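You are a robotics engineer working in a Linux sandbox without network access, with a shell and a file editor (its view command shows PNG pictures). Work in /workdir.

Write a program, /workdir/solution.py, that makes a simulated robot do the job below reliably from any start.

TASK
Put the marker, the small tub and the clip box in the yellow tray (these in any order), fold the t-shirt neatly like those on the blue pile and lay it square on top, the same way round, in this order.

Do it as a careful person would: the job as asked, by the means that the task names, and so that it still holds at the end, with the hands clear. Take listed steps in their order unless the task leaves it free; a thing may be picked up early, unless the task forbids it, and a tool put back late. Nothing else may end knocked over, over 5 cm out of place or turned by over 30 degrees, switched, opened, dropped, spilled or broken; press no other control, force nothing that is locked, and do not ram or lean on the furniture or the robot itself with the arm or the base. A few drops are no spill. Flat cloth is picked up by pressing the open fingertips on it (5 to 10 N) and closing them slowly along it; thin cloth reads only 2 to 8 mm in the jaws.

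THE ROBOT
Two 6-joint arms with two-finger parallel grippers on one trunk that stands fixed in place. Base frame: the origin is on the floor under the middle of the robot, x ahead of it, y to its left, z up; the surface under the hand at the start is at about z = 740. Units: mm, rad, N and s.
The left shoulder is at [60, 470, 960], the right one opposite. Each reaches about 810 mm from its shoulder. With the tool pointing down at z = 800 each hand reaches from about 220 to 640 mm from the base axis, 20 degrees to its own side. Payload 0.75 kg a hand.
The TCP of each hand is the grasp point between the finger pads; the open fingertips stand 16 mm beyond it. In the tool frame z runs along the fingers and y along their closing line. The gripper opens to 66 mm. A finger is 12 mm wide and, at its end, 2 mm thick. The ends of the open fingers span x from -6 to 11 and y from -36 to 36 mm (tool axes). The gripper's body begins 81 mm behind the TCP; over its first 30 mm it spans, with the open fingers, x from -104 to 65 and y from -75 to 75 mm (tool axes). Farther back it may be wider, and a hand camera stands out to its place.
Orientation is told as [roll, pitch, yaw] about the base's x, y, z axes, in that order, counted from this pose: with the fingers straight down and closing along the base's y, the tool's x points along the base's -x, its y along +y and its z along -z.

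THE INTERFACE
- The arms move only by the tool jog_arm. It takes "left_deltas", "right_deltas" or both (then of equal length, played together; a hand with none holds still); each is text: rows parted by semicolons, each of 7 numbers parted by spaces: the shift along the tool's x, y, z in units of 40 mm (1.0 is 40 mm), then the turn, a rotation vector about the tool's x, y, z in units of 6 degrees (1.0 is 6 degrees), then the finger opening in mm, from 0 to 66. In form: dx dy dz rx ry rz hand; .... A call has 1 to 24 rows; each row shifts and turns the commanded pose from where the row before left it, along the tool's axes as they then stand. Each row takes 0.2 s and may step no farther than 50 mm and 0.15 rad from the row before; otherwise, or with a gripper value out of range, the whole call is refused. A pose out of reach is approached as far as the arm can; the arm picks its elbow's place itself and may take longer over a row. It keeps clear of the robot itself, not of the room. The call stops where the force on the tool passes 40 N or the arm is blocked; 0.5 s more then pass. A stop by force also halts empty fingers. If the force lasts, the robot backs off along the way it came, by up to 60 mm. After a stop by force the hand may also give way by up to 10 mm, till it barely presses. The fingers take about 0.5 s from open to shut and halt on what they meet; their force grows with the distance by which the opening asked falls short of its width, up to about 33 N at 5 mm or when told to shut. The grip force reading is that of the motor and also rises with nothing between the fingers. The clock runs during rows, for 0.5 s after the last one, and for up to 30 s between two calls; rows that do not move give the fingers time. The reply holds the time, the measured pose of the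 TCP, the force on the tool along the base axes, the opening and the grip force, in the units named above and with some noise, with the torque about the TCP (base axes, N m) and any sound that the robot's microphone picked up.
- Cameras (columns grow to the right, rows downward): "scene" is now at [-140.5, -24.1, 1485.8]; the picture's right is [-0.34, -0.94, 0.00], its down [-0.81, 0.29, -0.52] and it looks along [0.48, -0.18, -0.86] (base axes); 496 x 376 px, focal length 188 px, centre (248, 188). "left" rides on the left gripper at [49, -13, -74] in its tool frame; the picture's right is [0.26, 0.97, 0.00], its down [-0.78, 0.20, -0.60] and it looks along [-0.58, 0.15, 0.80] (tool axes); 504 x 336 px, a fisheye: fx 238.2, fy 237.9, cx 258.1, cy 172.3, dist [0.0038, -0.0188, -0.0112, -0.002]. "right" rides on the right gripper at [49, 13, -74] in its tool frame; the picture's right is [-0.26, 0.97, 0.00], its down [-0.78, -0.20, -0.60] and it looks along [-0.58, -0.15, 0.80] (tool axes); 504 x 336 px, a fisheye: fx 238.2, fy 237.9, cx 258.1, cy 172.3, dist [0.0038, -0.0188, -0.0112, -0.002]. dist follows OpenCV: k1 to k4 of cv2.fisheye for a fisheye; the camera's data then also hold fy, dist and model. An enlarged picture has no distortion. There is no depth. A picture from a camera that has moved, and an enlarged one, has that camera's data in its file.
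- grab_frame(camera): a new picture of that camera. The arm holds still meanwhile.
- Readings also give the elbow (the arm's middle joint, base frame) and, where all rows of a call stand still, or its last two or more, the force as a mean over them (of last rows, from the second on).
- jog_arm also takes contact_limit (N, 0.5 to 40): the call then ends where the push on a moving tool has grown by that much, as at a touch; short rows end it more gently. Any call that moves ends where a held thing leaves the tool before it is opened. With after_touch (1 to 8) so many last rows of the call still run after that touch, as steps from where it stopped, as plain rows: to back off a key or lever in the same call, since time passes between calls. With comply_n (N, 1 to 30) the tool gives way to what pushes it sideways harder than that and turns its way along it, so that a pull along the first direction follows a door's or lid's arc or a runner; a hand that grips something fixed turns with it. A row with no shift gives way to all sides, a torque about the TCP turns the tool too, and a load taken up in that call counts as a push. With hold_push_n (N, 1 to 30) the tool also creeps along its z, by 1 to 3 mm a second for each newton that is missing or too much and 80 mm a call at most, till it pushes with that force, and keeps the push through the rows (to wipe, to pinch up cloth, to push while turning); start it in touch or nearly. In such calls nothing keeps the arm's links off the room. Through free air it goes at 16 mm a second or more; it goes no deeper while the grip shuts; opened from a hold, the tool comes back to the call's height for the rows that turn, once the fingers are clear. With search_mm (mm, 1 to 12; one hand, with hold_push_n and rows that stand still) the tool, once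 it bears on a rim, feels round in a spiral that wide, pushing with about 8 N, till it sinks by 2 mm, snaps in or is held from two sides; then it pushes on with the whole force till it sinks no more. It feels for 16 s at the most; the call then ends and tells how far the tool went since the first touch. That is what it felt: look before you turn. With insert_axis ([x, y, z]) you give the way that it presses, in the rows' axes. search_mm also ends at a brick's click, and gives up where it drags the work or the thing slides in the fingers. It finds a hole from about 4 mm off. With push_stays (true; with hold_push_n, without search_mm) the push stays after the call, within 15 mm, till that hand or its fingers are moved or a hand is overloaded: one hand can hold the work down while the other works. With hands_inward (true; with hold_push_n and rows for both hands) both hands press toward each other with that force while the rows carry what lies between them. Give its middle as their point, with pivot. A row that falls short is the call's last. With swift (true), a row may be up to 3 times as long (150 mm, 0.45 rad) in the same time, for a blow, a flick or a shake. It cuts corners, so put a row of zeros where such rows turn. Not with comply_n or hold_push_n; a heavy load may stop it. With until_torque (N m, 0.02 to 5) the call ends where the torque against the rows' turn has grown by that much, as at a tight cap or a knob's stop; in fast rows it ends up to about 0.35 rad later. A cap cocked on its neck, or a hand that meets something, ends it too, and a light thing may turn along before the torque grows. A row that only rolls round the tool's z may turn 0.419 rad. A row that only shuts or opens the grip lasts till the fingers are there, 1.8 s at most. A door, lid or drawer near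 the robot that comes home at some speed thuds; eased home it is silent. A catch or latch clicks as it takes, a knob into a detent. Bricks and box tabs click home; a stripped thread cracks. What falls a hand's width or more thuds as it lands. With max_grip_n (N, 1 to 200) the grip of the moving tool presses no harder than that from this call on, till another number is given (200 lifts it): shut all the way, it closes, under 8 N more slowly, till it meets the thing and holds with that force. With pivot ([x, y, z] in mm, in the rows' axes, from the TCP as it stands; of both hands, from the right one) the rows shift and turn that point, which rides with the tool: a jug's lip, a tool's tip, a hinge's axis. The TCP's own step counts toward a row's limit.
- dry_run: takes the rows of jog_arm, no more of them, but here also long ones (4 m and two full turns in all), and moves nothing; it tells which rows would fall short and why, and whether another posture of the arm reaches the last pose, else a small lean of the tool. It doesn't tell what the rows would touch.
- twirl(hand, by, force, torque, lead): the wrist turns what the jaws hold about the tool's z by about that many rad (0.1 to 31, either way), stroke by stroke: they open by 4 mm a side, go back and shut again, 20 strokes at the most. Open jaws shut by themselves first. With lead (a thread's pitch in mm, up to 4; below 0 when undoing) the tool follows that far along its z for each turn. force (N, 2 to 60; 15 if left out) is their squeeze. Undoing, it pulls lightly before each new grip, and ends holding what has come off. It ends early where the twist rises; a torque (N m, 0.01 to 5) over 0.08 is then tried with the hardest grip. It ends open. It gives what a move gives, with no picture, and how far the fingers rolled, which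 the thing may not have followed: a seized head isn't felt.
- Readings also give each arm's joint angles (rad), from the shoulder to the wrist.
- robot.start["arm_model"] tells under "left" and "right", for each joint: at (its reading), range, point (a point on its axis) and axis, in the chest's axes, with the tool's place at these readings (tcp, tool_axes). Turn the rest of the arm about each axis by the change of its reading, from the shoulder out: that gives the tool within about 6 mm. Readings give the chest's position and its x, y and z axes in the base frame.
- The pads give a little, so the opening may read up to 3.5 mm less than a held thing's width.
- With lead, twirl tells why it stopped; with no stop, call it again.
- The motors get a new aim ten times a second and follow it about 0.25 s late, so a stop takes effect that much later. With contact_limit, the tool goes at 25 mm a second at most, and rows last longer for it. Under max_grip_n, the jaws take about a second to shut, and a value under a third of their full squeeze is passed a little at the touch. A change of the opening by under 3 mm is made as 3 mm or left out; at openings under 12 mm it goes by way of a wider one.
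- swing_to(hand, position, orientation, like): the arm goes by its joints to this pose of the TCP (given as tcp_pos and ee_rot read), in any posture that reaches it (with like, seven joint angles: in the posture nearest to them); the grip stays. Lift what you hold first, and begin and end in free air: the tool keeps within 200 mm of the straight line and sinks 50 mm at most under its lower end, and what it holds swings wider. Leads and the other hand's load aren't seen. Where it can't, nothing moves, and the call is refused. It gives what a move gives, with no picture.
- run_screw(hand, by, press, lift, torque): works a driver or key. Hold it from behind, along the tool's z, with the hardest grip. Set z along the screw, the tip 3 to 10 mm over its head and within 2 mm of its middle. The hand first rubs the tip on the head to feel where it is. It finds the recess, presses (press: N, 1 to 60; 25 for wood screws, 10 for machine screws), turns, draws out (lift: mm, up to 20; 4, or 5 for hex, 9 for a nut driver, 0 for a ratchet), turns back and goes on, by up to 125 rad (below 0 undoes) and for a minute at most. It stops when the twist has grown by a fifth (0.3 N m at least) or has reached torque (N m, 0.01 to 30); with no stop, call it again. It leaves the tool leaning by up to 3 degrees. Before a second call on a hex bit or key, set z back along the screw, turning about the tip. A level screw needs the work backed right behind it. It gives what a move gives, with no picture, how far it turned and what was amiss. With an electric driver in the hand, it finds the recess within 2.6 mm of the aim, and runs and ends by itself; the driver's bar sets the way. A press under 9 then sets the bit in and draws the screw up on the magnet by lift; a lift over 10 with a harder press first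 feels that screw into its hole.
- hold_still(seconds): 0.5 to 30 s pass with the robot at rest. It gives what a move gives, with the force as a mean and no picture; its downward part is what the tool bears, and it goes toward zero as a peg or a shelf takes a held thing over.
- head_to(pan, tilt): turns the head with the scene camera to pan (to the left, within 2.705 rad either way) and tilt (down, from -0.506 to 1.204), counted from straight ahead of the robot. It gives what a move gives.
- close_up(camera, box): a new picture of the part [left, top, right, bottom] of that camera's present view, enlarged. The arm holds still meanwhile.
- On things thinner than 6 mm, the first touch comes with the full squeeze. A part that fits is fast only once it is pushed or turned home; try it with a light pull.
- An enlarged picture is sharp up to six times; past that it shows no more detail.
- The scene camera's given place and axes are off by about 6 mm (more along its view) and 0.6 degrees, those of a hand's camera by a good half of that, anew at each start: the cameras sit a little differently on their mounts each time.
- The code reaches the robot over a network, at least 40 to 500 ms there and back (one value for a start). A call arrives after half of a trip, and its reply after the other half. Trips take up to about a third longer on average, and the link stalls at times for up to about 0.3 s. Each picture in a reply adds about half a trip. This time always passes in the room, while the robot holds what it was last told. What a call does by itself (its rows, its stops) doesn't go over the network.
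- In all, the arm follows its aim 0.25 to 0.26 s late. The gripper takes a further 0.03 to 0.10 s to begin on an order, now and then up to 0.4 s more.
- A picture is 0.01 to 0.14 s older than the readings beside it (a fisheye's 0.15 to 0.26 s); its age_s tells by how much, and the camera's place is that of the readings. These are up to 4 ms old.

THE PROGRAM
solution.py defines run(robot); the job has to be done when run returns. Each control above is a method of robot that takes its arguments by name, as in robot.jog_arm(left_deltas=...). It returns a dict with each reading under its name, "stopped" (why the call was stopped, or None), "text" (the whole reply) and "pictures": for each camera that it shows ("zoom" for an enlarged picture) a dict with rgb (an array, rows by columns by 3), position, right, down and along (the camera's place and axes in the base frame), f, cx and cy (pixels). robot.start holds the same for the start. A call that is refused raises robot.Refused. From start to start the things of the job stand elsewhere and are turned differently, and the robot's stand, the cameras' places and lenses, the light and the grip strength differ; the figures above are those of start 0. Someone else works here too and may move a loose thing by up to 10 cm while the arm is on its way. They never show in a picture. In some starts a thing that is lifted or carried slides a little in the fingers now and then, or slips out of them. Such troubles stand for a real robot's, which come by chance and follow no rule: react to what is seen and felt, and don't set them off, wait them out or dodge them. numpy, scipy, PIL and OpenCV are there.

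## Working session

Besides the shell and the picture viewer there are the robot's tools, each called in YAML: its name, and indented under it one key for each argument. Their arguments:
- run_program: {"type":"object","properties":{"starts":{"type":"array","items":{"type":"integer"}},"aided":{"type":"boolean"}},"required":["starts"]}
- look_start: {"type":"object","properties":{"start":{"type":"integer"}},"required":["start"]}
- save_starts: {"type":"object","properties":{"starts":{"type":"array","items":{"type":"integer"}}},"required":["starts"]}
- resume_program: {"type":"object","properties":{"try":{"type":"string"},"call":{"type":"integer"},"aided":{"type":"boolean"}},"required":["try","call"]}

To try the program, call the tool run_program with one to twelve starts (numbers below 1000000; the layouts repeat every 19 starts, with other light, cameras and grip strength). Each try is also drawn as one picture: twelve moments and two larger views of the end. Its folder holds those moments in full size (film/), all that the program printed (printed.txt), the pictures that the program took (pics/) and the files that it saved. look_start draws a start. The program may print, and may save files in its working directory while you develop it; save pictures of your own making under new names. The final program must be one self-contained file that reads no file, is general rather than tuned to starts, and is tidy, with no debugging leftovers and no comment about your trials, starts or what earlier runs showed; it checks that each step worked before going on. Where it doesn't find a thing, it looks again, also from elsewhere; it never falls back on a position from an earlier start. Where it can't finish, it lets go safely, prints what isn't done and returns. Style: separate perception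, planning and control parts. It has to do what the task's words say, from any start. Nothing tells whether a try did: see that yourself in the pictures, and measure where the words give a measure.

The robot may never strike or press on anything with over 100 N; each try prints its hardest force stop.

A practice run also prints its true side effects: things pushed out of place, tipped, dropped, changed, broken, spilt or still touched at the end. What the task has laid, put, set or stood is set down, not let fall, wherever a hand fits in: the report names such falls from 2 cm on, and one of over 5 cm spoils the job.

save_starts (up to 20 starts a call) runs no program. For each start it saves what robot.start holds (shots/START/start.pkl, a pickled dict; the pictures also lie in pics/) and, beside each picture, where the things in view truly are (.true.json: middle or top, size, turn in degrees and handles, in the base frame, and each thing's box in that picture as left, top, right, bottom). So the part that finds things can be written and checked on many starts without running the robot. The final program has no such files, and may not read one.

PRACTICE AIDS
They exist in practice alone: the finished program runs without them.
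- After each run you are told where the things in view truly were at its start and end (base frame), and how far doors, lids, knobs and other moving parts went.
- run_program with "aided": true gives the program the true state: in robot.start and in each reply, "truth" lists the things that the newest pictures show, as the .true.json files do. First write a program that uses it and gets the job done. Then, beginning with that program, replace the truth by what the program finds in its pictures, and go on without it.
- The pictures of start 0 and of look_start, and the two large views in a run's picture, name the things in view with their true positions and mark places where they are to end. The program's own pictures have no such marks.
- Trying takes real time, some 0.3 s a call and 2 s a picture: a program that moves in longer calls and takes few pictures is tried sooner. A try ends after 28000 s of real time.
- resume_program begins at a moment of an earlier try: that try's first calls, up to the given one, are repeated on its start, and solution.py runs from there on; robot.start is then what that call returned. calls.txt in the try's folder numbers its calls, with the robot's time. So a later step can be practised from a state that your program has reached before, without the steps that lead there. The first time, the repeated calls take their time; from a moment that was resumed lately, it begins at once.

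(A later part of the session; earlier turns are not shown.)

```bash
cd /workdir && cat p/b2_cloth.py p/c_plan.py p/c2_shirt.py p/d_ctl.py
```

```text
# ---------------------------------------------------------------- perception: cloth

class Frame:
    """Places on a garment: u runs across it to the left, v from the collar's tips down to the hem."""

    def __init__(self, origin, angle):
        self.origin, self.angle = np.asarray(origin, float), angle
        self.axes = np.array([toward(angle + 90), -toward(angle)])

    def place(self, uv):
        return self.origin + np.asarray(uv, float) @ self.axes

    def local(self, xy):
        return (np.asarray(xy, float)[..., :2] - self.origin) @ self.axes.T


def edge_points(*lines):
    """Points along lines of (u, v) corners that run round the cloth with u growing at the collar,
    and the directions into the cloth."""
    points, inward = [], []
    for line in lines:
        for a, b in zip(np.array(line, float), np.array(line[1:], float)):
            count = max(int(norm(b - a) / 6), 1)
            points += list(a + np.outer(np.arange(count) + 0.5, b - a) / count)
            inward += [unit(vec(a[1] - b[1], b[0] - a[0]))] * count
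    return np.array(points), np.array(inward)


def mirrored(line):
    return [(-u, v) for u, v in line[::-1]]


class Cloth:
    """The outline of blue cloth in a view from above."""

    def __init__(self, grid, rgb, ignore=False):
        self.grid, self.rgb = grid, rgb
        on_table = (grid.xy[..., 0] > TABLE_FRONT + 3) & ~np.asarray(ignore)
        parts = blobs(is_blue(rgb) & on_table, 2000)
        if not parts:
            raise Failure('the t-shirt is not to be seen')
        self.mask = ndimage.binary_fill_holes(parts[0])
        self.bare = is_table(rgb) & on_table & ~self.mask
        self.depth = grid.step * (ndimage.distance_transform_edt(self.mask) - ndimage.distance_transform_edt(~self.mask)
                                  - self.mask + 0.5)

    def read(self, image, xy):
        return ndimage.map_coordinates(image, np.moveaxis(self.grid.cell(xy), -1, 0)[::-1], float, order=1, mode='nearest')

    def inside(self, xy):
        """How far inside the outline the points lie."""
        return self.read(self.depth, np.atleast_2d(xy))

    def find(self, edge, angles, near=None, within=150.0):
        """The frame in which the edge fits the outline best, and the share of the edge that fits."""
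        points, inward = edge
        middle = points.mean(0)
        coarse = 3 * self.grid.step
        sign = cv2.blur(self.mask.astype(np.float32) - self.bare, (5, 5))[::3, ::3]
        xy = self.grid.xy[::3, ::3]
        allowed = True if near is None else norm(xy - near.place(middle)) < within
        half = int(norm(points - middle).max() / coarse) + 5
        best = (-np.inf,)
        for angle in angles:
            kernel, axes = np.zeros((2 * half + 1,) * 2, np.float32), Frame((0, 0), angle).axes
            for side in (1, -1):
                cells = np.round(half - (points - middle + 7 * side * inward) @ axes / coarse).astype(int)
                np.add.at(kernel, tuple(cells.T), side)
            score = np.where(allowed, cv2.filter2D(sign, -1, kernel, borderType=cv2.BORDER_CONSTANT), -np.inf)
            cell = np.unravel_index(np.argmax(score), score.shape)
            best = max(best, (score[cell], *xy[cell], angle))

        def frame(values):
            return Frame(values[:2] - middle @ Frame((0, 0), values[2]).axes, values[2])

        rough = vec(*best[1:])
        seen = self.read(self.bare | self.mask, frame(rough).place(points - 12 * inward)) > 0.5
        fitted = frame(least_squares(lambda values: np.r_[self.inside(frame(values).place(points)) * seen, (values - rough) / 10],
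                                     rough, loss='cauchy', f_scale=2.5, diff_step=1e-4).x)
        return fitted, np.mean(seen & (abs(self.inside(fitted.place(points))) < 5))

# ---------------------------------------------------------------- planning: tool poses

WRIST_REACH = 592.0
UPRIGHT = np.zeros(2)
LEANS = np.arange(-60.0, 130.0, 0.25)


def tool_axes(yaw, tilt):
    """tilt is the direction in which the fingers point away from straight down, as long as the angle."""
    return spin(vec(tilt[1], -tilt[0], 0)) @ spin(vec(0, 0, yaw)) @ TOOL_DOWN


def nearest_tilt(hand, tip, wanted, way):
    """The tilt that the arm allows, changed from the wanted one along way, and by how much even that is beyond it."""
    tilts = wanted + np.outer(LEANS, way)
    angles = np.radians(norm(tilts)) + 1e-9
    fingers = np.c_[np.radians(tilts) * (np.sin(angles) / angles)[:, None], -np.cos(angles)]
    distance, shoulder, forearm = arm_angles(hand, tip - (WRIST_TO_TCP + TCP_TO_TIP) * fingers)
    outward = toward(azimuth(hand, tip))
    bend = np.subtract(*(np.arctan2(v[:, :2] @ outward, -v[:, 2]) for v in (forearm, fingers)))
    steepest = 45 + 0.5 * max(tip[2] - TABLE - 20, 0)
    beyond = (np.maximum(distance - WRIST_REACH, 0) + 200 * np.maximum(shoulder - 1.17, 0)
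              + 100 * np.maximum(bend - 2.0, 0) + 10 * np.maximum(norm(tilts) - steepest, 0))
    best = np.argmin(beyond + 20 * np.maximum(0.6 - bend, 0) + 0.1 * abs(LEANS))
    return tilts[best], beyond[best]


def tool_pose(hand, tip, yaw, tilt=UPRIGHT):
    """Tool axes for the fingertips at tip, leaning outward as far as the reach needs it."""
    return tool_axes(yaw, nearest_tilt(hand, tip, tilt, toward(azimuth(hand, tip)))[0])


def level_tilt(hand, tip, yaw, lean=0.0):
    """The tilt about the closing line, which keeps both fingertips level, and by how much it is beyond the arm."""
    way = toward(yaw) * (1 if toward(yaw) @ toward(azimuth(hand, tip)) > 0 else -1)
    return nearest_tilt(hand, tip, lean * way, way)


SHIRT_LENGTH = 681.0
HALF_HEM = 245.0
TOP_HALF, HEM_HALF = 140.0, 129.0
COLLAR_LINE = [(0, 23), (45, 17), (77, 0), (86, 17)]
NECK = edge_points(mirrored(COLLAR_LINE + [(206, 62)]), COLLAR_LINE + [(170, 48)])
FOLDED_NECK = edge_points(mirrored(COLLAR_LINE + [(125, 31)]), COLLAR_LINE + [(125, 31)])
FAR_HEM = edge_points([(100, SHIRT_LENGTH), (-170, SHIRT_LENGTH)], [(-HALF_HEM + 3, 600), (-HALF_HEM + 10, 400)])
FAR_FOLD_HEM = edge_points([(100, SHIRT_LENGTH), (-HEM_HALF, SHIRT_LENGTH), (-HEM_HALF - 5, 400)])

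# ---------------------------------------------------------------- control

class Arm:
    """What one hand aims at, and the command that was last sent for it."""

    def __init__(self, hand):
        self.hand = hand
        self.tip, self.axes, self.yaw, self.tilt = None, None, 0.0, UPRIGHT
        self.opening = OPEN
        self.sent = None
        self.trim = (np.zeros(3), np.eye(3))


class Body:
    """Moves the hands to true places and takes pictures with true cameras."""

    ROW_TIME = 0.2
    HEAD = (-0.15, 0.85)

    def __init__(self, robot):
        self.robot, self.state = robot, robot.start
        self.calibration = Calibration()
        self.arms = {hand: Arm(hand) for hand in HANDS}
        self.scene = None
        for hand in HANDS:
            self.adopt(hand)

    # readings

    def reading(self, hand):
        axes = Rotation.from_euler('xyz', self.state[hand + '_ee_rot']).as_matrix() @ TOOL_DOWN
        return vec(*self.state[hand + '_tcp_pos']), axes

    def pose(self, hand):
        """The true fingertips and tool axes."""
        tcp, axes = self.reading(hand)
        matrix, shift = self.calibration.tool_error(hand, tcp, axes)
        return matrix @ (tcp + TCP_TO_TIP * axes[:, 2]) + shift, matrix @ axes

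    def tip(self, hand):
        return self.pose(hand)[0]

    def width(self, hand):
        return self.state[hand + '_gripper_width']

    # pictures

    def look(self, centre, radius):
        """An enlarged scene picture of the table round centre."""
        if self.scene is None:
            self.state = self.robot.head_to(pan=self.HEAD[0], tilt=self.HEAD[1])
            self.scene = Camera(self.robot.grab_frame(camera='scene')['pictures']['scene'])
        point = centre if len(centre) == 3 else at(centre)
        size = vec(*self.scene.rgb.shape[1::-1])
        half = np.minimum(self.scene.focal[0] * radius / self.scene.local(point)[2] * size / size[0], size / 2)
        middle = np.clip(self.scene.project(point), half, size - half)
        reply = self.robot.close_up(camera='scene', box=[int(v) for v in (*(middle - half), *(middle + half))])
        return Camera(reply['pictures']['zoom']).remounted(self.calibration.scene)

    def look_from(self, hand):
        camera = Camera(self.robot.grab_frame(camera=hand)['pictures'][hand]).remounted(self.calibration.mount[hand])
        return camera.carried(*self.calibration.tool_error(hand, *self.reading(hand)))

    # motion

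    def command(self, hand, tip, axes):
        """The pose to send, so that the soft arm comes to rest with its fingertips at tip."""
        tcp = tip - TCP_TO_TIP * axes[:, 2]
        matrix, shift = self.calibration.tool_error(hand, tcp, axes)
        sag = 0.02 * max(norm(tcp[:2] - SHOULDER[hand][:2]) - 280, 0)
        trim = self.arms[hand].trim
        return matrix.T @ (tcp - shift) + vec(0, 0, sag) + trim[0], trim[1] @ matrix.T @ axes

    def adopt(self, hand, turned=True):
        """Takes the place where the hand has got to as its aim and its command."""
        arm = self.arms[hand]
        tcp, axes = self.reading(hand)
        arm.tip, true_axes = self.pose(hand)
        arm.sent = (tcp, axes if turned else arm.sent[1])
        arm.trim = (np.zeros(3), np.eye(3) if turned else arm.trim[1])
        if turned:
            fingers = true_axes[:, 2]
            arm.axes, arm.tilt = true_axes, unit(fingers[:2]) * heading((-fingers[2], norm(fingers[:2])))
            arm.yaw += spin_of(tool_axes(arm.yaw, arm.tilt).T @ true_axes) @ vec(0, 0, -1)

    def send(self, rows, **options):
        """rows: for each hand a list of (tcp, axes, opening).  Tells whether all of them ran."""
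        for first in range(0, len(next(iter(rows.values()))), 24):
            texts, turning = {}, {}
            for hand, track in rows.items():
                arm, lines = self.arms[hand], []
                turning[hand] = norm(spin_of(arm.sent[1].T @ track[first:first + 24][-1][1])) > 2
                for tcp, axes, opening in track[first:first + 24]:
                    step = arm.sent[1].T @ (tcp - arm.sent[0]) / 40, spin_of(arm.sent[1].T @ axes) / 6
                    lines.append(' '.join(f'{v:.5f}' for v in (*step[0], *step[1], opening)))
                    arm.sent, arm.opening = (tcp, axes), opening
                texts[hand + '_deltas'] = ';'.join(lines)
            self.state = self.robot.jog_arm(**texts, **options)
            if self.state['stopped']:
                for hand in rows:
                    self.adopt(hand, turning[hand] or 'measured' in self.state['stopped'])
                return False
        return True

    def move(self, paths, speed=240.0, opening=None, **options):
        """paths: for each hand equally many way points (tip, yaw, tilt); yaw and tilt may be left out."""
        swift = speed > 245 and not options
        longest, widest = (145.0, 25.0) if swift else (48.0, 8.3)
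        rows = {hand: [] for hand in paths}
        for points in zip(*paths.values()):
            last = {hand: rows[hand][-1] if rows[hand] else self.arms[hand].sent for hand in paths}
            legs = {hand: self.leg(hand, last[hand], *point) for hand, point in zip(paths, points)}
            count = int(np.ceil(max(leg[0] for leg in legs.values()) / (speed * self.ROW_TIME) + 1e-6))
            while True:
                tracks = {hand: [leg[1](k / count) for k in range(1, count + 1)] for hand, leg in legs.items()}
                excess = 0.0
                for hand, track in tracks.items():
                    poses = [last[hand]] + track
                    for a, b in zip(poses, poses[1:]):
                        excess = max(excess, norm(b[0] - a[0]) / longest, norm(spin_of(a[1].T @ b[1])) / widest)
                if excess <= 1:
                    break
                if count > 200:
                    raise Failure('no smooth path for the hands')
                count = int(np.ceil(count * excess))
            for hand, track in tracks.items():
                rows[hand] += [(*pose, self.arms[hand].opening if opening is None else opening) for pose in track]
        return self.send(rows, **(dict(swift=True) if swift else options))

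    def leg(self, hand, last, tip, yaw=None, tilt=None):
        """Makes the way point the hand's aim; gives the way's length and the command along it."""
        arm = self.arms[hand]
        start = vec(*arm.tip, arm.yaw, *arm.tilt)
        end = vec(*tip, arm.yaw if yaw is None else yaw, *(arm.tilt if tilt is None else tilt))
        tcp, axes = self.command(hand, arm.tip, tool_pose(hand, arm.tip, arm.yaw, arm.tilt))
        leftover = last[0] - tcp, spin_of(last[1] @ axes.T)

        def along(part):
            now = start + (end - start) * part
            tcp, axes = self.command(hand, now[:3], tool_pose(hand, now[:3], now[3], now[4:]))
            return tcp + leftover[0] * (1 - part), spin(leftover[1] * (1 - part)) @ axes

        arm.tip, arm.yaw, arm.tilt = end[:3], end[3], end[4:]
        arm.axes = tool_pose(hand, arm.tip, arm.yaw, arm.tilt)
        return norm(end[:3] - start[:3]), along

    def shift(self, hands, by, **options):
        return self.move({hand: [(self.arms[hand].tip + by,)] for hand in hands}, **options)

    def settle(self, hands, within=3.0, tries=2):
        """Trims the commands until the hands stand where they aim."""
        for _ in range(tries):
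            off = []
            for hand in hands:
                arm = self.arms[hand]
                tip, axes = self.pose(hand)
                turn = spin_of(arm.axes @ axes.T)
                if norm(arm.tip - tip) > within or norm(turn) > 0.5 * within:
                    arm.trim = (limited(arm.trim[0] + arm.tip - tip, 30),
                                spin(limited(spin_of(spin(turn) @ arm.trim[1]), 4)))
                    off.append(hand)
            if not off:
                return
            self.shift(off, np.zeros(3))

    def resync(self, hands):
        """Pressing leaves the robot's own command at an unknown depth: sends the pose anew as a whole."""
        for hand in hands:
            tcp, axes = self.arms[hand].sent
            orientation = Rotation.from_matrix(axes @ TOOL_DOWN).as_euler('xyz')
            try:
                self.state = self.robot.swing_to(hand=hand, position=tcp.tolist(), orientation=orientation.tolist(),
                                                 like=self.state[hand + '_joint angles'])
            except self.robot.Refused as e:
                log('RESYNC REFUSED', hand, e)

    def swing(self, hand, tip, yaw):
        arm = self.arms[hand]
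        arm.tip, arm.yaw, arm.tilt, arm.trim = tip, yaw, UPRIGHT, (np.zeros(3), np.eye(3))
        arm.axes = tool_pose(hand, tip, yaw)
        arm.sent = self.command(hand, tip, arm.axes)
        orientation = Rotation.from_matrix(arm.sent[1] @ TOOL_DOWN).as_euler('xyz')
        self.state = self.robot.swing_to(hand=hand, position=arm.sent[0].tolist(), orientation=orientation.tolist())

    def fingers(self, hands, openings, **options):
        """Rows that stand still, one for each opening."""
        done = self.send({hand: [(*self.arms[hand].sent, float(w)) for w in openings] for hand in hands}, **options)
        if done and 'hold_push_n' in options:
            for hand in hands:
                self.adopt(hand, turned=False)
        return done

    # hands out of the way, calibration

    def park(self, hands=HANDS):
        self.move({hand: [(vec(340, 480 * SIDE[hand], 980), 0, UPRIGHT)] for hand in hands}, speed=600)

    def calibrate(self):
        stands = [(350, 400, 985, 0, 0), (550, 300, 985, 50, 0), (550, 300, 985, -70, 0), (570, 170, 985, -35, 25),
                  (330, 150, 985, -30, 0), (450, 300, 940, 0, -20), (650, 400, 965, 0, 20)]
        for hand in HANDS:
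            self.swing(hand, vec(130, 720 * SIDE[hand], 1070), 50 * SIDE[hand])
        views = [self.look((560, y), 380) for y in (300, -100, -480, -780)]
        shots = []
        for x, y, z, yaw, lean in stands:
            tips = {hand: vec(x, y * SIDE[hand], z) for hand in HANDS}
            self.move({hand: [(tip, yaw * SIDE[hand], lean * toward(azimuth(hand, tip)))] for hand, tip in tips.items()}, speed=400)
            self.fingers(HANDS, [OPEN] * 2)
            for hand in HANDS:
                camera = self.look_from(hand)
                shots.append((hand, *self.reading(hand), camera))
        solved = self.calibration.solve(views, shots)
        self.park()
        return solved
```

```bash
cd /workdir && cat p/x_dbg.py p/x_lib.py p/x6.py
```

```text
import time, pickle, os
IDS={0: [354.1, 222.8, 1072.1, 329.2, -130.4, 1048.8], 1: [305.0, 737.0, 983.3, 329.9, -128.7, 998.6], 2: [450.2, 300.6, 998.9, 283.9, -59.3, 1045.0], 3: [367.2, 200.7, 1031.5, 277.9, -83.5, 1074.4], 4: [417.5, 282.0, 1011.6, 330.4, -127.6, 1036.7], 5: [369.7, 194.3, 1008.8, 335.3, -113.4, 996.2], 6: [356.6, 218.8, 1002.2, 281.6, -70.2, 1080.9], 7: [385.3, 249.2, 1050.6, 282.7, -64.9, 1040.4], 8: [260.1, 128.5, 1080.5, 341.7, -92.0, 995.2], 9: [378.4, 177.3, 1003.9, 341.7, -93.5, 1040.7], 10: [356.9, 217.4, 1002.0, 279.7, -76.4, 1082.1], 11: [301.1, 187.9, 1089.4, 337.8, -105.3, 1031.4], 12: [359.2, 214.0, 1019.8, 341.0, -95.0, 1002.4], 13: [307.2, 177.3, 1090.3, 282.4, -65.7, 1086.2], 14: [358.5, 216.1, 993.2, 344.2, -82.5, 996.6], 15: [362.2, 208.7, 1004.9, 335.0, -114.7, 1001.7], 16: [406.9, 212.5, 993.4, 343.2, -87.0, 1009.6], 17: [354.7, 221.9, 1019.4, 278.6, -80.2, 1084.8], 18: [300.9, 744.0, 1068.7, 333.3, -119.1, 985.3]}
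import builtins
_LOG=open('log.txt','w'); _T0=time.time(); _N=[0]
np.set_printoptions(precision=1,suppress=True,linewidth=200)
def log(*a): builtins.print(*a,file=_LOG,flush=True)
def start_id(robot):
    v=np.array(robot.start['left_tcp_pos']+robot.start['right_tcp_pos'])
    return min(IDS,key=lambda i:np.linalg.norm(v-IDS[i]))
_send=Body.send
def _logged(s,rows,**o):
    ok=_send(s,rows,**o); r=s.state
    ex=[k for k in r if 'reach' in k or 'sound' in k or 'short' in k]
    log(f"  #{s.robot.n} t={r['t']:.1f} r={time.time()-_T0:.0f} n={len(next(iter(rows.values())))}",{k:v for k,v in o.items()},*[f"{h[0].upper()}{s.tip(h).round()} e{(s.tip(h)-s.arms[h].tip).round()} a{spin_of(s.pose(h)[1]@s.arms[h].axes.T).round()} F{np.round(r[h+'_force'])} w{s.width(h)}" for h in rows],r['stopped'] or '',*[(k,r[k]) for k in ex])
    return ok
Body.send=_logged
class Spy:
    def __init__(s,r): s.r=r; s.truth=r.start.get('truth'); s.n=0
    def __getattr__(s,k):
        f=getattr(s.r,k)
        if k in('start','Refused'): return f
        def g(**kw):
            s.n+=1; o=f(**kw)
            if k in('grab_frame','close_up'): s.truth=o.get('truth')
            return o
        return g
_init=Body.__init__
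Body.__init__=lambda s,r:_init(s,Spy(r))
def truth(b,name,key='centre'):
    for t in b.robot.truth or []:
        if t['name']==name and key in t: return t
def save(name,obj):
    _N[0]+=1; fn=f'm{_N[0]:02d}_{name}'
    if isinstance(obj,np.ndarray): cv2.imwrite(fn+'.png',obj[:,:,::-1])
    else: pickle.dump(obj,open(fn+'.pkl','wb'))
def note(b,name):
    t=truth(b,'work t-shirt'); log('##',name,'call',b.robot.n,'t',b.state['t'],t and {k:v for k,v in t.items() if k not in('name','box')}); return t
def snap(b,name,p,r):
    c=b.look(vec(*p),r); save(name,c.rgb); return note(b,name)
WIDE=Map((170,940),(-640,440),1.5)
MID=Map((170,700),(-330,420),1.0)
def survey(b,name):
    cams=[b.look((500,y),420) for y in (-300,120)]
    img=WIDE.view(cams,TABLE+4); save('top_'+name,img); note(b,name); return img
def stage1(b):
    def see(name):
        b.look((480,200),450); return truth(b,name)
    T=see('yellow tray'); tr=vec(*T['centre'][:2]); ty=T['yaw']+90
    Q=spin(vec(0,0,ty))[:2,:2]
    for name,slot,z,op in (('small tub',(25,60),16,66),('clip box',(25,-45),6,66),('marker',(-38,0),4,45)):
        t=see(name)
        for k in range(3):
            p=vec(*t['centre'][:2])
            yaw=azimuth(LEFT,p) if name=='small tub' else wrap(t['yaw']+45,180)-45
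            tl=level_tilt(LEFT,at(p,z),yaw)[0]
            if k==0: b.move({LEFT:[(at(p,160),yaw,tl)]},speed=500,opening=op)
            b.move({LEFT:[(at(p,65),yaw,tl)]},opening=op); b.settle([LEFT])
            b.look_from(LEFT); t=truth(b,name) or t
            if norm(vec(*t['centre'][:2])-p)<4: break
            log('MOVED',name,p,t)
        b.move({LEFT:[(at(p,z),yaw)]},speed=100)
        b.fingers([LEFT],[0],max_grip_n=15)
        g=tr+Q@vec(*slot); y2=yaw if name=='small tub' else ty-90
        b.move({LEFT:[(at(p,120),),(at(g,120),y2,UPRIGHT),(at(g,z+22),y2)]}); b.settle([LEFT])
        b.move({LEFT:[(at(g,z-8),y2)]},speed=25,contact_limit=4)
        b.fingers([LEFT],[min(66,b.width(LEFT)+14)]*2)
        b.move({LEFT:[(at(g,130),),(vec(300,520,950),-20)]})
    p=tr+Q@vec(0,108)
    b.move({LEFT:[(at(p,90),ty),(at(p,50),ty)]},opening=30); b.settle([LEFT]); b.move({LEFT:[(at(p,10),ty)]})
    b.fingers([LEFT],[0],max_grip_n=200)
    b.move({LEFT:[(at((460,500),12),ty),(at((560,500),12),45),(at((660,455),12),90)]},speed=120); b.fingers([LEFT],[30,30])
    b.move({LEFT:[(at((655,455),120),)]},opening=40); log(see('yellow tray'))
    return p,ty
def down_axis(b,H): return unit(sum(b.arms[h].axes.T@vec(0,0,-1) for h in H)).tolist()
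def pinch(b,spots,op=56,push=10,hover=28,least=2.8,base=0,lean={}):
    """spots: hand -> (xy,yaw)"""
    H=list(spots)
    T={h:level_tilt(h,at(p,base),y,lean.get(h,0)) for h,(p,y) in spots.items()}; log('tilts',T)
    b.move({h:[(at(p,base+130),y,T[h][0])] for h,(p,y) in spots.items()},speed=500,opening=op)
    for attempt in range(3):
        b.move({h:[(at(spots[h][0],base+hover),)] for h in H},opening=op); b.settle(H)
        b.move({h:[(at(spots[h][0],base+2),)] for h in H},speed=100)
        o=dict(hold_push_n=push,insert_axis=down_axis(b,H))
        for k in range(3):
            z=[b.tip(h)[2] for h in H]
            b.fingers(H,[op]*3,**o)
            if all(b.state[h+'_force'][2]>0.6*push or zz-b.tip(h)[2]<1.5 for h,zz in zip(H,z)): break
        b.fingers(H,[0,0],**o)
        b.shift(H,vec(0,0,55),speed=80); b.resync(H)
        log('PINCH',[(h,b.width(h),b.state[h+'_finger_force']) for h in H])
        H=[h for h in H if b.width(h)<least]
        if not H or attempt==2: break
        op=66; push=12
        b.fingers(H,[op]*2)
def letgo(b,H=HANDS,op=40):
    b.fingers(H,[op]*2)
    b.move({h:[(b.arms[h].tip+vec(0,0,40),),(b.arms[h].tip-b.arms[h].axes[:,2]*vec(40,40,0)+vec(0,0,130),)] for h in H},speed=240)
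def two(pts,y0,sp,yl=0,yr=0):
    return {LEFT:[(vec(x,y0+sp/2,TABLE+z),yl,UPRIGHT) for x,z in pts],RIGHT:[(vec(x,y0-sp/2,TABLE+z),yr,UPRIGHT) for x,z in pts]}
def pair(rows,yl=0,yr=0):
    return {LEFT:[(vec(r[0],r[1],TABLE+r[2]),yl) for r in rows],RIGHT:[(vec(r[3],r[4],TABLE+r[5]),yr) for r in rows]}
def cloth(b,name,ignore=None):
    return Cloth(WIDE,survey(b,name),WIDE.xy[...,1]<-600 if ignore is None else ignore)
def find(c,edge,angles=range(60,121,3),**k):
    fr,s=c.find(edge,angles,**k); log('FIND',fr.origin,round(fr.angle,1),round(s,2)); return fr
def release(b,op=40,press=False):
    if press:
        o=dict(hold_push_n=4,insert_axis=down_axis(b,HANDS))
        b.fingers(HANDS,[0]*4,**o); b.fingers(HANDS,[20,35,50,60],**o)
    else: b.fingers(HANDS,[op]*2)
    b.move({h:[(b.arms[h].tip+vec(0,0,45),),(b.arms[h].tip+vec(0,0,130)-40*b.arms[h].axes[:,2]*vec(1,1,0),)] for h in HANDS},speed=300)
def piles(b):
    P=sorted([t for t in b.robot.truth or [] if t['name'].startswith('folded')],key=lambda t:-t['centre'][2])
    log('PILE',[(t['centre'],t['yaw']) for t in P]); return P
def pile_frame(b,where):
    c=b.look(where,300); save('zoom_pile',dict(cam=c.__dict__,truth=b.robot.truth)); P=piles(b)
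    if not P:
        b.move({RIGHT:[(at(vec(*where)-vec(60,0),300),0,UPRIGHT)]},speed=500); b.look_from(RIGHT); P=piles(b)
    return Frame(P[0]['centre'][:2],P[0]['yaw']+90)
def close_view(b,name,centre,z):
    c=b.look(centre,330); save('mid_'+name,MID.view([c],TABLE+z)); save('zoom_'+name,dict(cam=c.__dict__,truth=b.robot.truth)); note(b,name)

def reach_yaw(h,p,yaw,base=0):
    for d in sorted(range(-60,61,5),key=abs):
        if level_tilt(h,at(p,base)+vec(*toward(azimuth(h,p))*8,0),yaw+d)[1]<0.5: return yaw+d
    return yaw
def resume(b,robot):
    r=RESUME.get(round(robot.start['t'],1))
    if r:
        c=b.calibration; c.scene=vec(*r[0]); c.arm={h:vec(*r[1][h]) for h in HANDS}; c.mount={h:vec(*r[2][h]) for h in HANDS}
        for h in HANDS:
            b.adopt(h); b.arms[h].opening=40
        b.park(); b.resync(HANDS)
        return r[3]
STARTS=[0,2,3,4,6,7,9,10,11,12,13,16]
PARK=Map((180,760),(-160,560),1.0)
FIN=Map((170,700),(-420,140),1.0)
def top(b,name,grid,centre,z,r=380):
    c=b.look(centre,r); img=grid.view([c],TABLE+z); save('mid_'+name,img); save('zoom_'+name,dict(cam=c.__dict__,truth=b.robot.truth)); note(b,name); return img
def spread(b,shift):
    pinch(b,{LEFT:((420,-8),-50),RIGHT:((334,-403),-23)},hover=35,least=1.5)
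    sp=535; y0=-80+shift[1]
    p=two([(480,680)],-80,sp); p[LEFT].insert(0,(vec(430,40,950),-50)); p[RIGHT].insert(0,(vec(350,-400,950),0))
    b.move(p,speed=400)
    b.move(two([(300,560),(205,540),(215,260),(300,100)],y0,sp))
    b.move(pair([np.add(r,[*shift,0]*2) for r in [(740,180,100,720,-335,70),(750,180,35,742,-335,20)]]))
    letgo(b); b.park(); return cloth(b,'B1')
def edge_along(grid,img,frame,us,vs):
    """first v at which bare table turns into cloth"""
    blue,bare=is_blue(img),is_table(img); out=[]
    for u in us:
        cells=grid.cell(frame.place(np.c_[np.full(len(vs),u),vs]))[:,::-1].T
        B,T=(ndimage.map_coordinates(m.astype(float),cells,order=0)>0.5 for m in (blue,bare))
        k=np.argmax(B)
        if B.any() and k>8 and T[max(k-25,0):k].any() and B[k:k+6].all(): out.append((u,vs[k]))
    return np.array(out)
def cross_shoulders(b,c):
    U=190
    neck=find(c,NECK,range(75,136,3))
    V=17+(U-86)*45/120+8
    sign={LEFT:-1,RIGHT:1}
    P={h:neck.place((sign[h]*U,V)) for h in HANDS}
    yaw={h:reach_yaw(h,P[h],neck.angle-90+22*sign[h]) for h in HANDS}
    pinch(b,{h:(P[h],yaw[h]) for h in HANDS},least=1.2)
    def go(rows,half=U,**o):
        b.move({h:[(at(Frame(c,ang).place((sign[h]*half,0)),z),ang-neck.angle+yaw[h],-toward(ang)*pitch) for c,ang,z,pitch in rows] for h in HANDS},**o)
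    hang=SHIRT_LENGTH-V+45
    F=Frame((250,55+U),180); P=lambda v:F.place((0,v))
    m=neck.place((0,V))
    go([(m+vec(0,-30),neck.angle,100,0),((460,80),140,300,0),((420,130),175,560,0),((290,235),180,hang+45,0)],speed=220)
    go([(P(0),180,hang+10,0),(P(-20),180,hang-50,0),(P(20),180,hang-90,0),(P(385),180,280,20)],speed=170)
    img=top(b,'half',PARK,(430,240),2)
    e=edge_along(PARK,img,F,range(-160,200,20),np.arange(-20,160)); log('HEM',e.tolist())
    near=e[abs(e[:,0]-140)<45] if len(e) else e
    hem=np.median(near[:,1]) if len(near) else np.median(e[:,1]) if len(e) else 30
    G=Frame(F.place((0,hem-45)),180); P=lambda v:G.place((0,v)); log('hem',hem)
    go([(P(300),180,260,25),(P(150),180,170,40),(P(V+15),180,80,45),(P(V-12),180,40,45),(P(V),180,14,45)],speed=150)
    b.fingers(HANDS,[25]*2)
    b.move({h:[(b.arms[h].tip-b.arms[h].axes[:,2]*40+vec(0,0,10),),(b.arms[h].tip-b.arms[h].axes[:,2]*60+vec(0,0,100),)] for h in HANDS},speed=200)
    return G
def cross_middle(b,c,U,edge):
    neck=find(c,NECK,range(75,136,3)); V=366
    P={h:neck.place((U[h],V)) for h in HANDS}
    yaw={h:reach_yaw(h,P[h],neck.angle-90) for h in HANDS}; log('M',P,yaw)
    pinch(b,{h:(P[h],yaw[h]) for h in HANDS})
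    def go(rows,**o):
        b.move({h:[(at(Frame(c,ang).place((U[h],0)),z),yaw[h]-neck.angle+ang,UPRIGHT) for c,ang,z in rows] for h in HANDS},**o)
    m=neck.place((0,V)); y=45+U[RIGHT]
    go([(m+vec(15,0),neck.angle,200),((440,100),125,440),((330,y),175,450),((240,y),180,440)],speed=220)
    b.fingers(HANDS,[0]*2); snap(b,'mhang',(260,y,900),420)
    go([((215,y),180,400),((215,y),180,270),((300,y),180,140)] if edge else [((240,y),180,380),((290,y),180,300),((400,y),180,170)],speed=170)
    go([((530,y),180,80),((590,y),180,28)],speed=170)
    G=Frame((590-V,y),180)
    b.fingers(HANDS,[22]*2); b.shift(HANDS,vec(0,0,120),speed=200)
    return G
def press_down(b,spots,op=66):
    H=list(spots); T={h:level_tilt(h,at(p,39),y)[0] for h,(p,y) in spots.items()}
    b.move({h:[(at(p,170),y,T[h])] for h,(p,y) in spots.items()},speed=500,opening=op)
    b.move({h:[(at(p,65),)] for h,(p,y) in spots.items()}); b.settle(H)
    b.move({h:[(at(p,38),)] for h,(p,y) in spots.items()},speed=100)
    b.fingers(H,[op]*4,hold_push_n=8,insert_axis=down_axis(b,H))
def drag(b,pile,goal,grips):
    H=list(grips); turn=goal.angle-pile.angle
    press_down(b,{h:(pile.place(g),azimuth(h,pile.place(g)) if h==LEFT or len(H)>1 else 20) for h,g in grips.items()},66 if len(H)==1 else 20)
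    b.move({h:[(at(goal.place(g),b.arms[h].tip[2]-TABLE),b.arms[h].yaw+turn)] for h,g in grips.items()},speed=120,hold_push_n=8,insert_axis=down_axis(b,H))
    for h in H: b.adopt(h,turned=False)
    b.shift(H,vec(0,0,120)); b.resync(H); b.park()
    return pile_frame(b,goal.origin)
def run(robot):
    b=Body(robot); k=STARTS.index(start_id(robot))
    log('cal',b.calibrate(),time.time()-_T0); c=b.calibration
    save('cal',(c.scene,c.arm,c.mount))
    home=pile_frame(b,(560,-740))
    stage1(b); b.park(); note(b,'ready')
    chain=k//4; psi=[-250,-168][k%2]; low=k//2%2
    log('VARIANT',chain,psi,low)
    if chain==0: G=cross_shoulders(b,spread(b,vec(0,0)))
    else: G=cross_middle(b,spread(b,vec(-65,175)),{LEFT:-180,RIGHT:190},chain==1)
    b.park(); img=top(b,'cross',PARK,(430,220),5,420)
    e=edge_along(PARK,img,G,range(100,181,20),np.arange(470,250,-1)); log('FOLD',e.tolist())
    fold=np.median(e[:,1]) if len(e) else 360
    if chain: G=Frame(G.place((0,fold-372)),180); fold=372
    goal=Frame((425,-145),-10)
    pile=drag(b,home,goal,{RIGHT:(106,45)})
    if norm(pile.origin-goal.origin)>15 or abs(pile.angle-goal.angle)>4: pile=drag(b,pile,goal,{LEFT:(90,110),RIGHT:(-60,-70)})
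    top(b,'both',PARK,(430,120),5,420)
    Av=68 if chain else 60
    S={RIGHT:(Av,psi),LEFT:(fold-25,-360)}; UA=136
    pinch(b,{h:(G.place((UA,v)),180+p) for h,(v,p) in S.items()},op=56,least=3.8)
    mid=(Av+fold-25)/2
    def go2(rows,base=39,**o):
        b.move({h:[(at(Frame(c,ang).place((0,(S[h][0]-mid)*1.02)),base+z),ang+S[h][1],UPRIGHT) for c,ang,z in rows] for h in HANDS},**o)
    m=G.place((UA,mid))
    go2([(m+vec(0,40),200,300),((460,110),240,520),((450,60),290,590)],0,speed=200)
    Z=Frame(pile.place((0,-186-(372-fold)*-0.5)),pile.angle); P=lambda u:Z.place((u,mid)); ang=360+pile.angle
    go2([(P(90),ang,545)],speed=200); b.fingers(HANDS,[0]*3); snap(b,'hang',(*P(100),1000),400)
    go2([(P(75),ang,515),(P(40),ang,485),(P(-150),ang,295)],speed=160); snap(b,'rev',(*P(0),850),350)
    go2([(P(-150),ang,200),(P(-100),ang,150),(P(20),ang,95),(P(100),ang,55),(P(138),ang,32)] if low else
        [(P(-120),ang,260),(P(-30),ang,170),(P(50),ang,100),(P(105),ang,55),(P(138),ang,32)],speed=150)
    top(b,'laid',FIN,pile.origin,55,300)
    b.fingers(HANDS,[22]*2); b.move({h:[(b.arms[h].tip+vec(*Z.axes[0]*10,50),),(b.arms[h].tip+vec(*Z.axes[0]*20,140),)] for h in HANDS},speed=200)
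    b.park(); top(b,'final',FIN,pile.origin,55,300); piles(b)
```

```bash
cd /workdir && cat p/x3.py && cat mock.py fake.py ms.py meas.py tmp/ds.py tmp/m19.py && ls runs runs/019* | head -80
```

```text
STARTS=[0,2,3,4,6,7,9,10,11,12,13,16]
def strip(b):
    pinch(b,{LEFT:((420,-8),-50),RIGHT:((334,-403),-23)},hover=35,least=1.5)
    sp=535; y0=-80
    p=two([(480,680)],y0,sp); p[LEFT].insert(0,(vec(430,40,950),-50)); p[RIGHT].insert(0,(vec(350,-400,950),0))
    b.move(p,speed=400)
    b.move(two([(300,560),(205,540),(215,260),(300,100)],y0,sp))
    b.move(pair([(720,200,100,620,-310,70),(735,200,25,660,-305,20)]))
    letgo(b); b.park(); c=cloth(b,'B1')
    neck=find(c,NECK); hem=find(c,FAR_HEM)
    pinch(b,{LEFT:(neck.place((-TOP_HALF,64)),neck.angle-180),RIGHT:(hem.place((-HEM_HALF,655)),hem.angle-180)})
    y0=-222; sp=605
    p=two([(480,200)],y0+110,sp,-90,-90); q=two([(215,400),(215,250),(300,110),(505,60),(553,15)],y0,sp,-90,-90)
    p={h:p[h]+q[h] for h in HANDS}; p[RIGHT][-1][0][0]-=8
    b.move(p)
    release(b); b.park(); c=cloth(b,'far')
    neck=find(c,FOLDED_NECK); hem=find(c,FAR_FOLD_HEM)
    P={LEFT:neck.place((TOP_HALF,64)),RIGHT:hem.place((HEM_HALF,655))}
    pinch(b,{LEFT:(P[LEFT],neck.angle-180),RIGHT:(P[RIGHT],hem.angle-180)})
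    top=220; d=unit(P[LEFT]-P[RIGHT]); m=(P[LEFT]+P[RIGHT])/2; a=toward(heading(d)-90)
    b.move({h:[(at(m+SIDE[h]*d*300+a*x,z),) for x,z in ((40,80),(top-25,top))] for h in HANDS},speed=200)
    b.move({h:[(at(m+SIDE[h]*d*300+a*x,z),) for x,z in ((70,90),(5,15))] for h in HANDS},speed=150)
    release(b); b.park(); return cloth(b,'near')
def drag(b,pile,goal):
    for attempt in range(3):
        grip=(0,25); p=pile.place(grip); yaw=azimuth(RIGHT,p) if attempt==0 else 20; tl=level_tilt(RIGHT,at(p,39),yaw)[0]
        b.move({RIGHT:[(at(p,170),yaw,tl)]},speed=500,opening=66); b.move({RIGHT:[(at(p,65),)]}); b.settle([RIGHT])
        b.move({RIGHT:[(at(p,38),)]},speed=100)
        b.fingers([RIGHT],[66]*4,hold_push_n=8,insert_axis=down_axis(b,[RIGHT]))
        z=b.arms[RIGHT].tip[2]-TABLE; turn=goal.angle-pile.angle
        b.move({RIGHT:[(at(goal.place(grip),z),yaw+turn,spin(vec(0,0,turn))[:2,:2]@tl)]},speed=120,hold_push_n=8,insert_axis=down_axis(b,[RIGHT]))
        b.adopt(RIGHT,turned=False); b.shift([RIGHT],vec(0,0,120)); b.move({RIGHT:[(vec(250,-650,1000),-20,UPRIGHT)]},speed=500)
        pile=pile_frame(b,goal.origin)
        if norm(pile.origin-goal.origin)<22 and abs(pile.angle)<8: break
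    b.park(); return pile
def run(robot):
    k=STARTS.index(start_id(robot))
    U=[108,128][k%2]; press=k//2%2; slack=[35,20,5][k//4]; V=85
    log('VARIANT',U,press,slack)
    b=Body(robot); log('cal',b.calibrate(),time.time()-_T0); c=b.calibration
    save('cal',(c.scene,c.arm,c.mount))
    home=pile_frame(b,(560,-740))
    stage1(b); b.park(); aside=drag(b,home,Frame((home.origin[0],-785),0)); note(b,'ready')
    c=strip(b)
    neck=find(c,FOLDED_NECK); half=U-slack/2; hang=SHIRT_LENGTH-V-10
    def grasp(neck,psi,**o):
        pinch(b,{h:(neck.place((SIDE[h]*U,V)),neck.angle+psi[h]) for h in HANDS},op=60,least=4.4,**o)
    def go(rows,psi,**o):
        b.move({h:[(at(Frame(c,ang).place((SIDE[h]*half,0)),z),ang+psi[h],UPRIGHT) for c,ang,z in rows] for h in HANDS},**o)
    def zlay(fold,ang,base,psi,name,top=378):
        a=toward(ang); hem=SHIRT_LENGTH-15-top
        go([(fold+a*(hem+10),ang,base+hang+20)],psi,speed=200); b.fingers(HANDS,[0]*3)
        snap(b,name+'hang',(*(fold+a*hem),1050),400)
        go([(fold+a*(hem+10),ang,base+hang),(fold+a*(hem-25),ang,base+hang-30),(fold-a*0,ang,base+hang-hem-10)],psi,speed=160)
        snap(b,name+'half',(*(fold+a*150),900),400)
        L=top-V-5
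        go([(fold+a*50,ang,base+L-25),(fold+a*(L-90),ang,base+130),(fold+a*(L-10),ang,base+50),(fold+a*L,ang,base+28)],psi,speed=160)
        snap(b,name+'laid',(*(fold+a*200),800),330)
        release(b,50,press); b.park()
    psi={LEFT:-141,RIGHT:-39}
    grasp(neck,psi,lean={LEFT:20})
    m=neck.place((0,V))
    go([(m+vec(0,-15),neck.angle,70),((420,-20),80,200),((420,-60),55,360),((410,-30),20,520),((380,40),0,hang+40),((250,205),0,hang+35)],psi,speed=200)
    b.fingers(HANDS,[0]*3); snap(b,'parkhang',(250,205,1050),400)
    go([((250,205),0,hang+5),((285,205),0,hang-30),((420,205),0,hang-170),((235,205),0,hang-350)],psi,speed=160)
    snap(b,'parkhalf',(330,205,900),400)
    go([((270,205),0,hang-380),((410,205),0,110),((480,205),0,50),((490,205),0,22)],psi,speed=160)
    snap(b,'parklaid',(400,205,800),330)
    release(b,50,press); b.park()
    close_view(b,'parked',(400,190),15)
    pile=drag(b,aside,Frame((392,-112),0))
    c=cloth(b,'both',Frame(pile.origin,pile.angle).local(WIDE.xy)[...,0]<165)
    neck=find(c,FOLDED_NECK,range(-30,31,3))
    psi={LEFT:-50,RIGHT:50}
    grasp(neck,psi)
    m=neck.place((0,V))
    go([(m-vec(10,0),neck.angle,70),(m-vec(170,0),0,250),((380,190),0,400),((330,150),0,580),((400,60),0,660)],psi,speed=200)
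    zlay(pile.place((0,186)),pile.angle,39,psi,'final')
    close_view(b,'onpile',pile.origin,50); piles(b)
    # push back
    def push(hand,pile,by):
        n=-pile.axes[0]; p=pile.place((143,0))-unit(by)*0+pile.axes[1]*(-(by@pile.axes[1])/(by@n)*120)
        yaw=pile.angle-90; tl=n*15
        b.move({hand:[(at(p-n*45,180),yaw,tl)]},speed=500,opening=66); b.move({hand:[(at(p-n*45,40),)]}); b.settle([hand])
        b.move({hand:[(at(p-n*45,9),)]},speed=100); b.settle([hand])
        b.move({hand:[(at(p,9),),(at(p+by,9),)]},speed=100)
        b.move({hand:[(at(p+by-n*30,15),),(at(p+by-n*50,180),)]}); b.park([hand])
    push(LEFT,pile,vec(30,-150))
    P=pile_frame(b,pile.origin+vec(30,-150)); close_view(b,'push1',P.origin,50)
    push(RIGHT,P,home.origin-P.origin)
    pile_frame(b,home.origin); snap(b,'end',(*home.origin,780),280)
import sys,os,pickle,json,runpy,numpy as np,glob,cv2
from scipy.spatial.transform import Rotation as Rot
from viz import load
R0=np.diag([-1.,1,-1])
class Refused(Exception): pass
class Mock:
    Refused=Refused
    def __init__(s,st):
        s.start=pickle.load(open(f'/workdir/shots/{st}/start.pkl','rb')); s.truth=json.load(open(f'/workdir/shots/{st}/pics/000_scene.true.json'))['things']; s.start['truth']=s.truth
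        s.p={h:np.array(s.start[h+'_tcp_pos']) for h in('left','right')}; s.R={h:Rot.from_euler('xyz',s.start[h+'_ee_rot']).as_matrix()@R0 for h in s.p}; s.w={h:66 for h in s.p}; s.t=0
        s.z=[load(f) for f in sorted(glob.glob('/workdir/runs/008_start0/pics/*zoom.png'))]; s.k=0; s.j6={h:None for h in s.p}
    def rep(s):
        r=dict(s.start,stopped=None,t=s.t,pictures={})
        for h in s.p: r.update({h+'_tcp_pos':list(s.p[h]),h+'_ee_rot':list(Rot.from_matrix(s.R[h]@R0).as_euler('xyz')),h+'_gripper_width':max(s.w[h],5),h+'_finger_force':33 if s.w[h]<4 else 0})
        return r
    def jog_arm(s,swift=False,**k):
        for h in s.p:
            if h+'_deltas' not in k: continue
            rows=np.array([[float(x) for x in r.split()] for r in k[h+'_deltas'].split(';')]); assert len(rows)<=24
            worst=(0,); bad=None
            for r in rows:
                m=3 if swift else 1
                assert np.linalg.norm(r[:3])*40<=50*m and np.linalg.norm(r[3:6])*np.radians(6)<=.15*m and 0<=r[6]<=66,r
                s.p[h]=s.p[h]+s.R[h]@r[:3]*40; s.R[h]=s.R[h]@Rot.from_rotvec(r[3:6]*np.radians(6)).as_matrix(); s.w[h]=r[6]
                d=np.linalg.norm(s.p[h]-200*s.R[h][:,2]-[60,470 if h=='left' else -470,960])
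                sh=np.array([60,470 if h=='left' else -470,960.]); J=G['joint_axes'](h,s.p[h],s.R[h]); a5=J[4][0]
                j6=np.degrees(np.arctan2(np.cross(a5,s.R[h][:,1])@s.R[h][:,2],a5@s.R[h][:,1]))
                if s.j6[h] is not None: j6=s.j6[h]+(j6-s.j6[h]+180)%360-180
                s.j6[h]=j6; j5=np.degrees(np.arccos(np.clip(J[3][0]@s.R[h][:,2],-1,1))); j4=np.degrees(np.arccos(np.clip(a5@J[1][0],-1,1)))
                if abs(j6)>168 or j5<12 or j5>124 or j4>100: bad=(round(j4),round(j5),round(j6),s.p[h].round().tolist())
                worst=max(worst,(d,tuple(s.p[h].round().tolist())))
            if bad: print('JOINT',h,bad,'t',round(s.t))
            if worst[0]>603: print('REACH',h,worst[1],round(worst[0]),'t',round(s.t))
        s.t+=.2*len(rows)+.7; return s.rep()
    def swing_to(s,hand,position,orientation,like=None): s.j6[hand]=s.j6[hand] if like else None; s.p[hand]=np.array(position); s.R[hand]=Rot.from_euler('xyz',orientation).as_matrix()@R0; return s.rep()
    def head_to(s,**k): return s.rep()
    def hold_still(s,**k): return s.rep()
    def grab_frame(s,camera): return dict(pictures={camera:load('/workdir/runs/003_start0/pics/010_scene.png') if camera=='scene' else s.start['pictures'][camera]},truth=s.truth)
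    def close_up(s,camera,box): s.k+=1; return dict(pictures={'zoom':s.z[(s.k-1)%4]},truth=s.truth)
os.makedirs('tmp/mock',exist_ok=True); os.chdir('tmp/mock')
for st in sys.argv[1:]:
    g={'__name__':'sol'}; exec(compile(open('/workdir/solution.py').read(),'/workdir/solution.py','exec'),g); g['Calibration'].solve=lambda *a:True
    exec(open('/workdir/fake.py').read(),g)
    G=g; m=Mock(int(st)); g['run'](m); print(st,'ok',round(m.t))
Cloth.__init__=lambda *a,**k:None
Cloth.find=lambda s,e,angles,**k:(Frame((450,250),101) if os.environ.get('C')=='0' else Frame((378,422),101),1.)
pile_frame=lambda b,w:Frame(vec(*w)+vec(16,0),-8)
edge_along=lambda *a:np.zeros((0,2))
import sys,glob,cv2,re,numpy as np
from viz import sheet
# ms.py RUN pattern[,pattern] cols [out] [starts]
ds=sorted(glob.glob(f'runs/{sys.argv[1]}*'),key=lambda d:int(re.findall(r'start(\d+)',d)[0]))
if len(sys.argv)>5: ds=[d for d in ds if re.findall(r'start(\d+)',d)[0] in sys.argv[5].split(',')]
cols=int(sys.argv[3]); ims=[];lab=[]
for d in ds:
    fs=sorted(f for p in sys.argv[2].split(',') for f in glob.glob(f'{d}/**/m??_*{p}*.png',recursive=True))
    for f in fs:
        im=cv2.imread(f)
        if 'top_' in f and im.shape[:2]==(514,720):
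            o=im.copy()
            for x in range(200,940,100): r=int((940-x)/1.5); cv2.line(o,(0,r),(720,r),(0,0,255),1); cv2.putText(im,str(x),(0,r-2),0,.5,(0,0,255),1)
            for y in range(-600,440,100): r=int((440-y)/1.5); cv2.line(o,(r,0),(r,514),(0,0,255),1); cv2.putText(im,str(y),(r+2,14),0,.5,(0,0,255),1)
            im=cv2.addWeighted(o,.2,im,.8,0)
        s=1500/cols/im.shape[1]; ims.append(cv2.resize(im,None,fx=s,fy=s,interpolation=cv2.INTER_AREA if s<1 else cv2.INTER_CUBIC)); lab.append(re.findall(r'start(\d+)',d)[0]+' '+f.split('/')[-1][1:-4])
cv2.imwrite(sys.argv[4] if len(sys.argv)>4 else 'tmp/a.png',sheet(ims,cols,lab))
import sys,glob,pickle,cv2,re,numpy as np
from viz import sheet
g={}
for f in 'a_base b_see b2_cloth'.split(): exec(open(f'p/{f}.py').read(),g)
globals().update(g)
def cam(f):
    d=pickle.load(open(f,'rb')); c=object.__new__(Camera); c.__dict__.update(d['cam']); return c,d['truth']
def framed(c,fr,z,U=(230,-230),V=(-70,440),s=1.):
    uv=np.stack(np.meshgrid(np.arange(U[0],U[1],-s),np.arange(V[0],V[1],s)),-1)
    xy=fr.place(uv); px=c.project(np.dstack([xy,np.full(xy.shape[:2],z)])).astype(np.float32)-.5
    return cv2.remap(c.rgb,px,None,cv2.INTER_CUBIC)[:,:,::-1].copy()
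def box(im,U=(230,-230),V=(-70,440),s=1.):
    o=im.copy()
    for d,col in ((0,(0,255,0)),(25,(0,0,255)),(-25,(0,0,255))):
        cv2.rectangle(o,(int((U[0]-143-d)/s),int((-d-V[0])/s)),(int((U[0]+143+d)/s),int((372+d-V[0])/s)),col,1)
    return cv2.addWeighted(o,.6,im,.4,0)
import sys; sys.path.insert(0,'/workdir')
from meas import *
from viz import load
import json,os
MOUNT={'left':(vec(49,-13,-74),np.array([[0.26,0.97,0],[-0.78,0.20,-0.60],[-0.58,0.15,0.80]]).T),'right':(vec(49,13,-74),np.array([[-0.26,0.97,0],[-0.78,-0.20,-0.60],[-0.58,-0.15,0.80]]).T)}
def truecam(d,f):
    cal=pickle.load(open(glob.glob(d+'/m*_cal.pkl')[0],'rb')); c=Camera(load(f))
    h='left' if 'left' in f else 'right' if 'right' in f else None
    if not h: return c.remounted(cal[0])
    U,_,V=np.linalg.svd(c.axes@MOUNT[h][1].T); R=U@V; tcp=c.position-R@MOUNT[h][0]
    return c.remounted(cal[2][h]).carried(*arm_error(joint_axes(h,tcp,R),cal[1][h]))
def things(d):
    s=int(re.findall(r'start(\d+)',d)[0])%19
    return {t['name']:t for t in json.load(open(f'/workdir/shots/{s}/pics/000_scene.true.json'))['things'] if 'centre' in t}
import sys; sys.path.insert(0,'.')
from meas import *
ims=[];lab=[]
for s in (6,7,9,10,11,12,13,16):
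    d=f'runs/019_start{s}'
    c,T=cam(glob.glob(d+'/*zoom_cross.pkl')[0]); t=[t for t in T if t['name']=='work t-shirt'][0]
    print(s,{k:v for k,v in t.items() if k in('own_corners','neck','top_z','top_edge')})
    L=open(d+'/log.txt').read().split('\n'); i=[k for k,l in enumerate(L) if l.startswith('FOLD')][0]; print(L[i])
    i=[k for k,l in enumerate(L) if l.startswith('## both')][0]
    for l in L[i:]:
        if 'hold_push' in l and 'n=2' in l: print('   ',re.findall(r'[RL]\[[^\]]*\]|w[0-9.]+',l))
    if s<11:
        ims.append(framed(c,Frame((224,235),180),745,(330,-330),(-30,420),660/375*.5)); lab.append(str(s))
cv2.imwrite('tmp/a.png',sheet(ims,2,lab))
ims=[];lab=[]
for s in (2,6,7,9,10,12):
    d=f'runs/019_start{s}'
    c,T=cam(glob.glob(d+'/*zoom_final.pkl')[0]); p=max([t for t in T if t['name'].startswith('folded')],key=lambda t:t['centre'][2])
    t=[t for t in T if t['name']=='work t-shirt'][0]
    fr=Frame(p['centre'][:2],p['yaw']+90); fr=Frame(fr.place((0,-186)),fr.angle)
    print(s,'top',t['top_z']-779,fr.local(t['corners']).round().tolist(),fr.local(t['own_corners']).round().tolist())
    ims.append(box(framed(c,fr,790))); lab.append(str(s))
cv2.imwrite('tmp/b.png',sheet(ims,3,lab))
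runs:
002_start1
003_start0
004_start0
005_start0
005_start5
005_start8
006_start0
006_start2
006_start3
006_start4
006_start6
006_start7
007_start0
007_start10
007_start11
007_start12
007_start2
007_start3
007_start4
007_start6
007_start7
007_start9
008_start0
008_start3
008_start5
008_start8
009_start0
009_start2
009_start3
009_start4
009_start6
009_start7
010_start0
010_start2
010_start3
010_start4
010_start6
010_start7
011_start0
011_start2
011_start3
011_start4
011_start6
011_start7
011_start8
011_start9
012_start0
012_start2
012_start3
012_start4
012_start6
012_start7
013_start0
013_start2
013_start3
013_start4
013_start6
013_start7
014_start0
014_start10
014_start11
014_start12
014_start13
014_start16
014_start2
014_start3
014_start4
014_start6
014_start7
014_start9
015_start0
015_start10
015_start2
015_start6
015_start7
015_start9
016_start0
017_start10
018_start7
```

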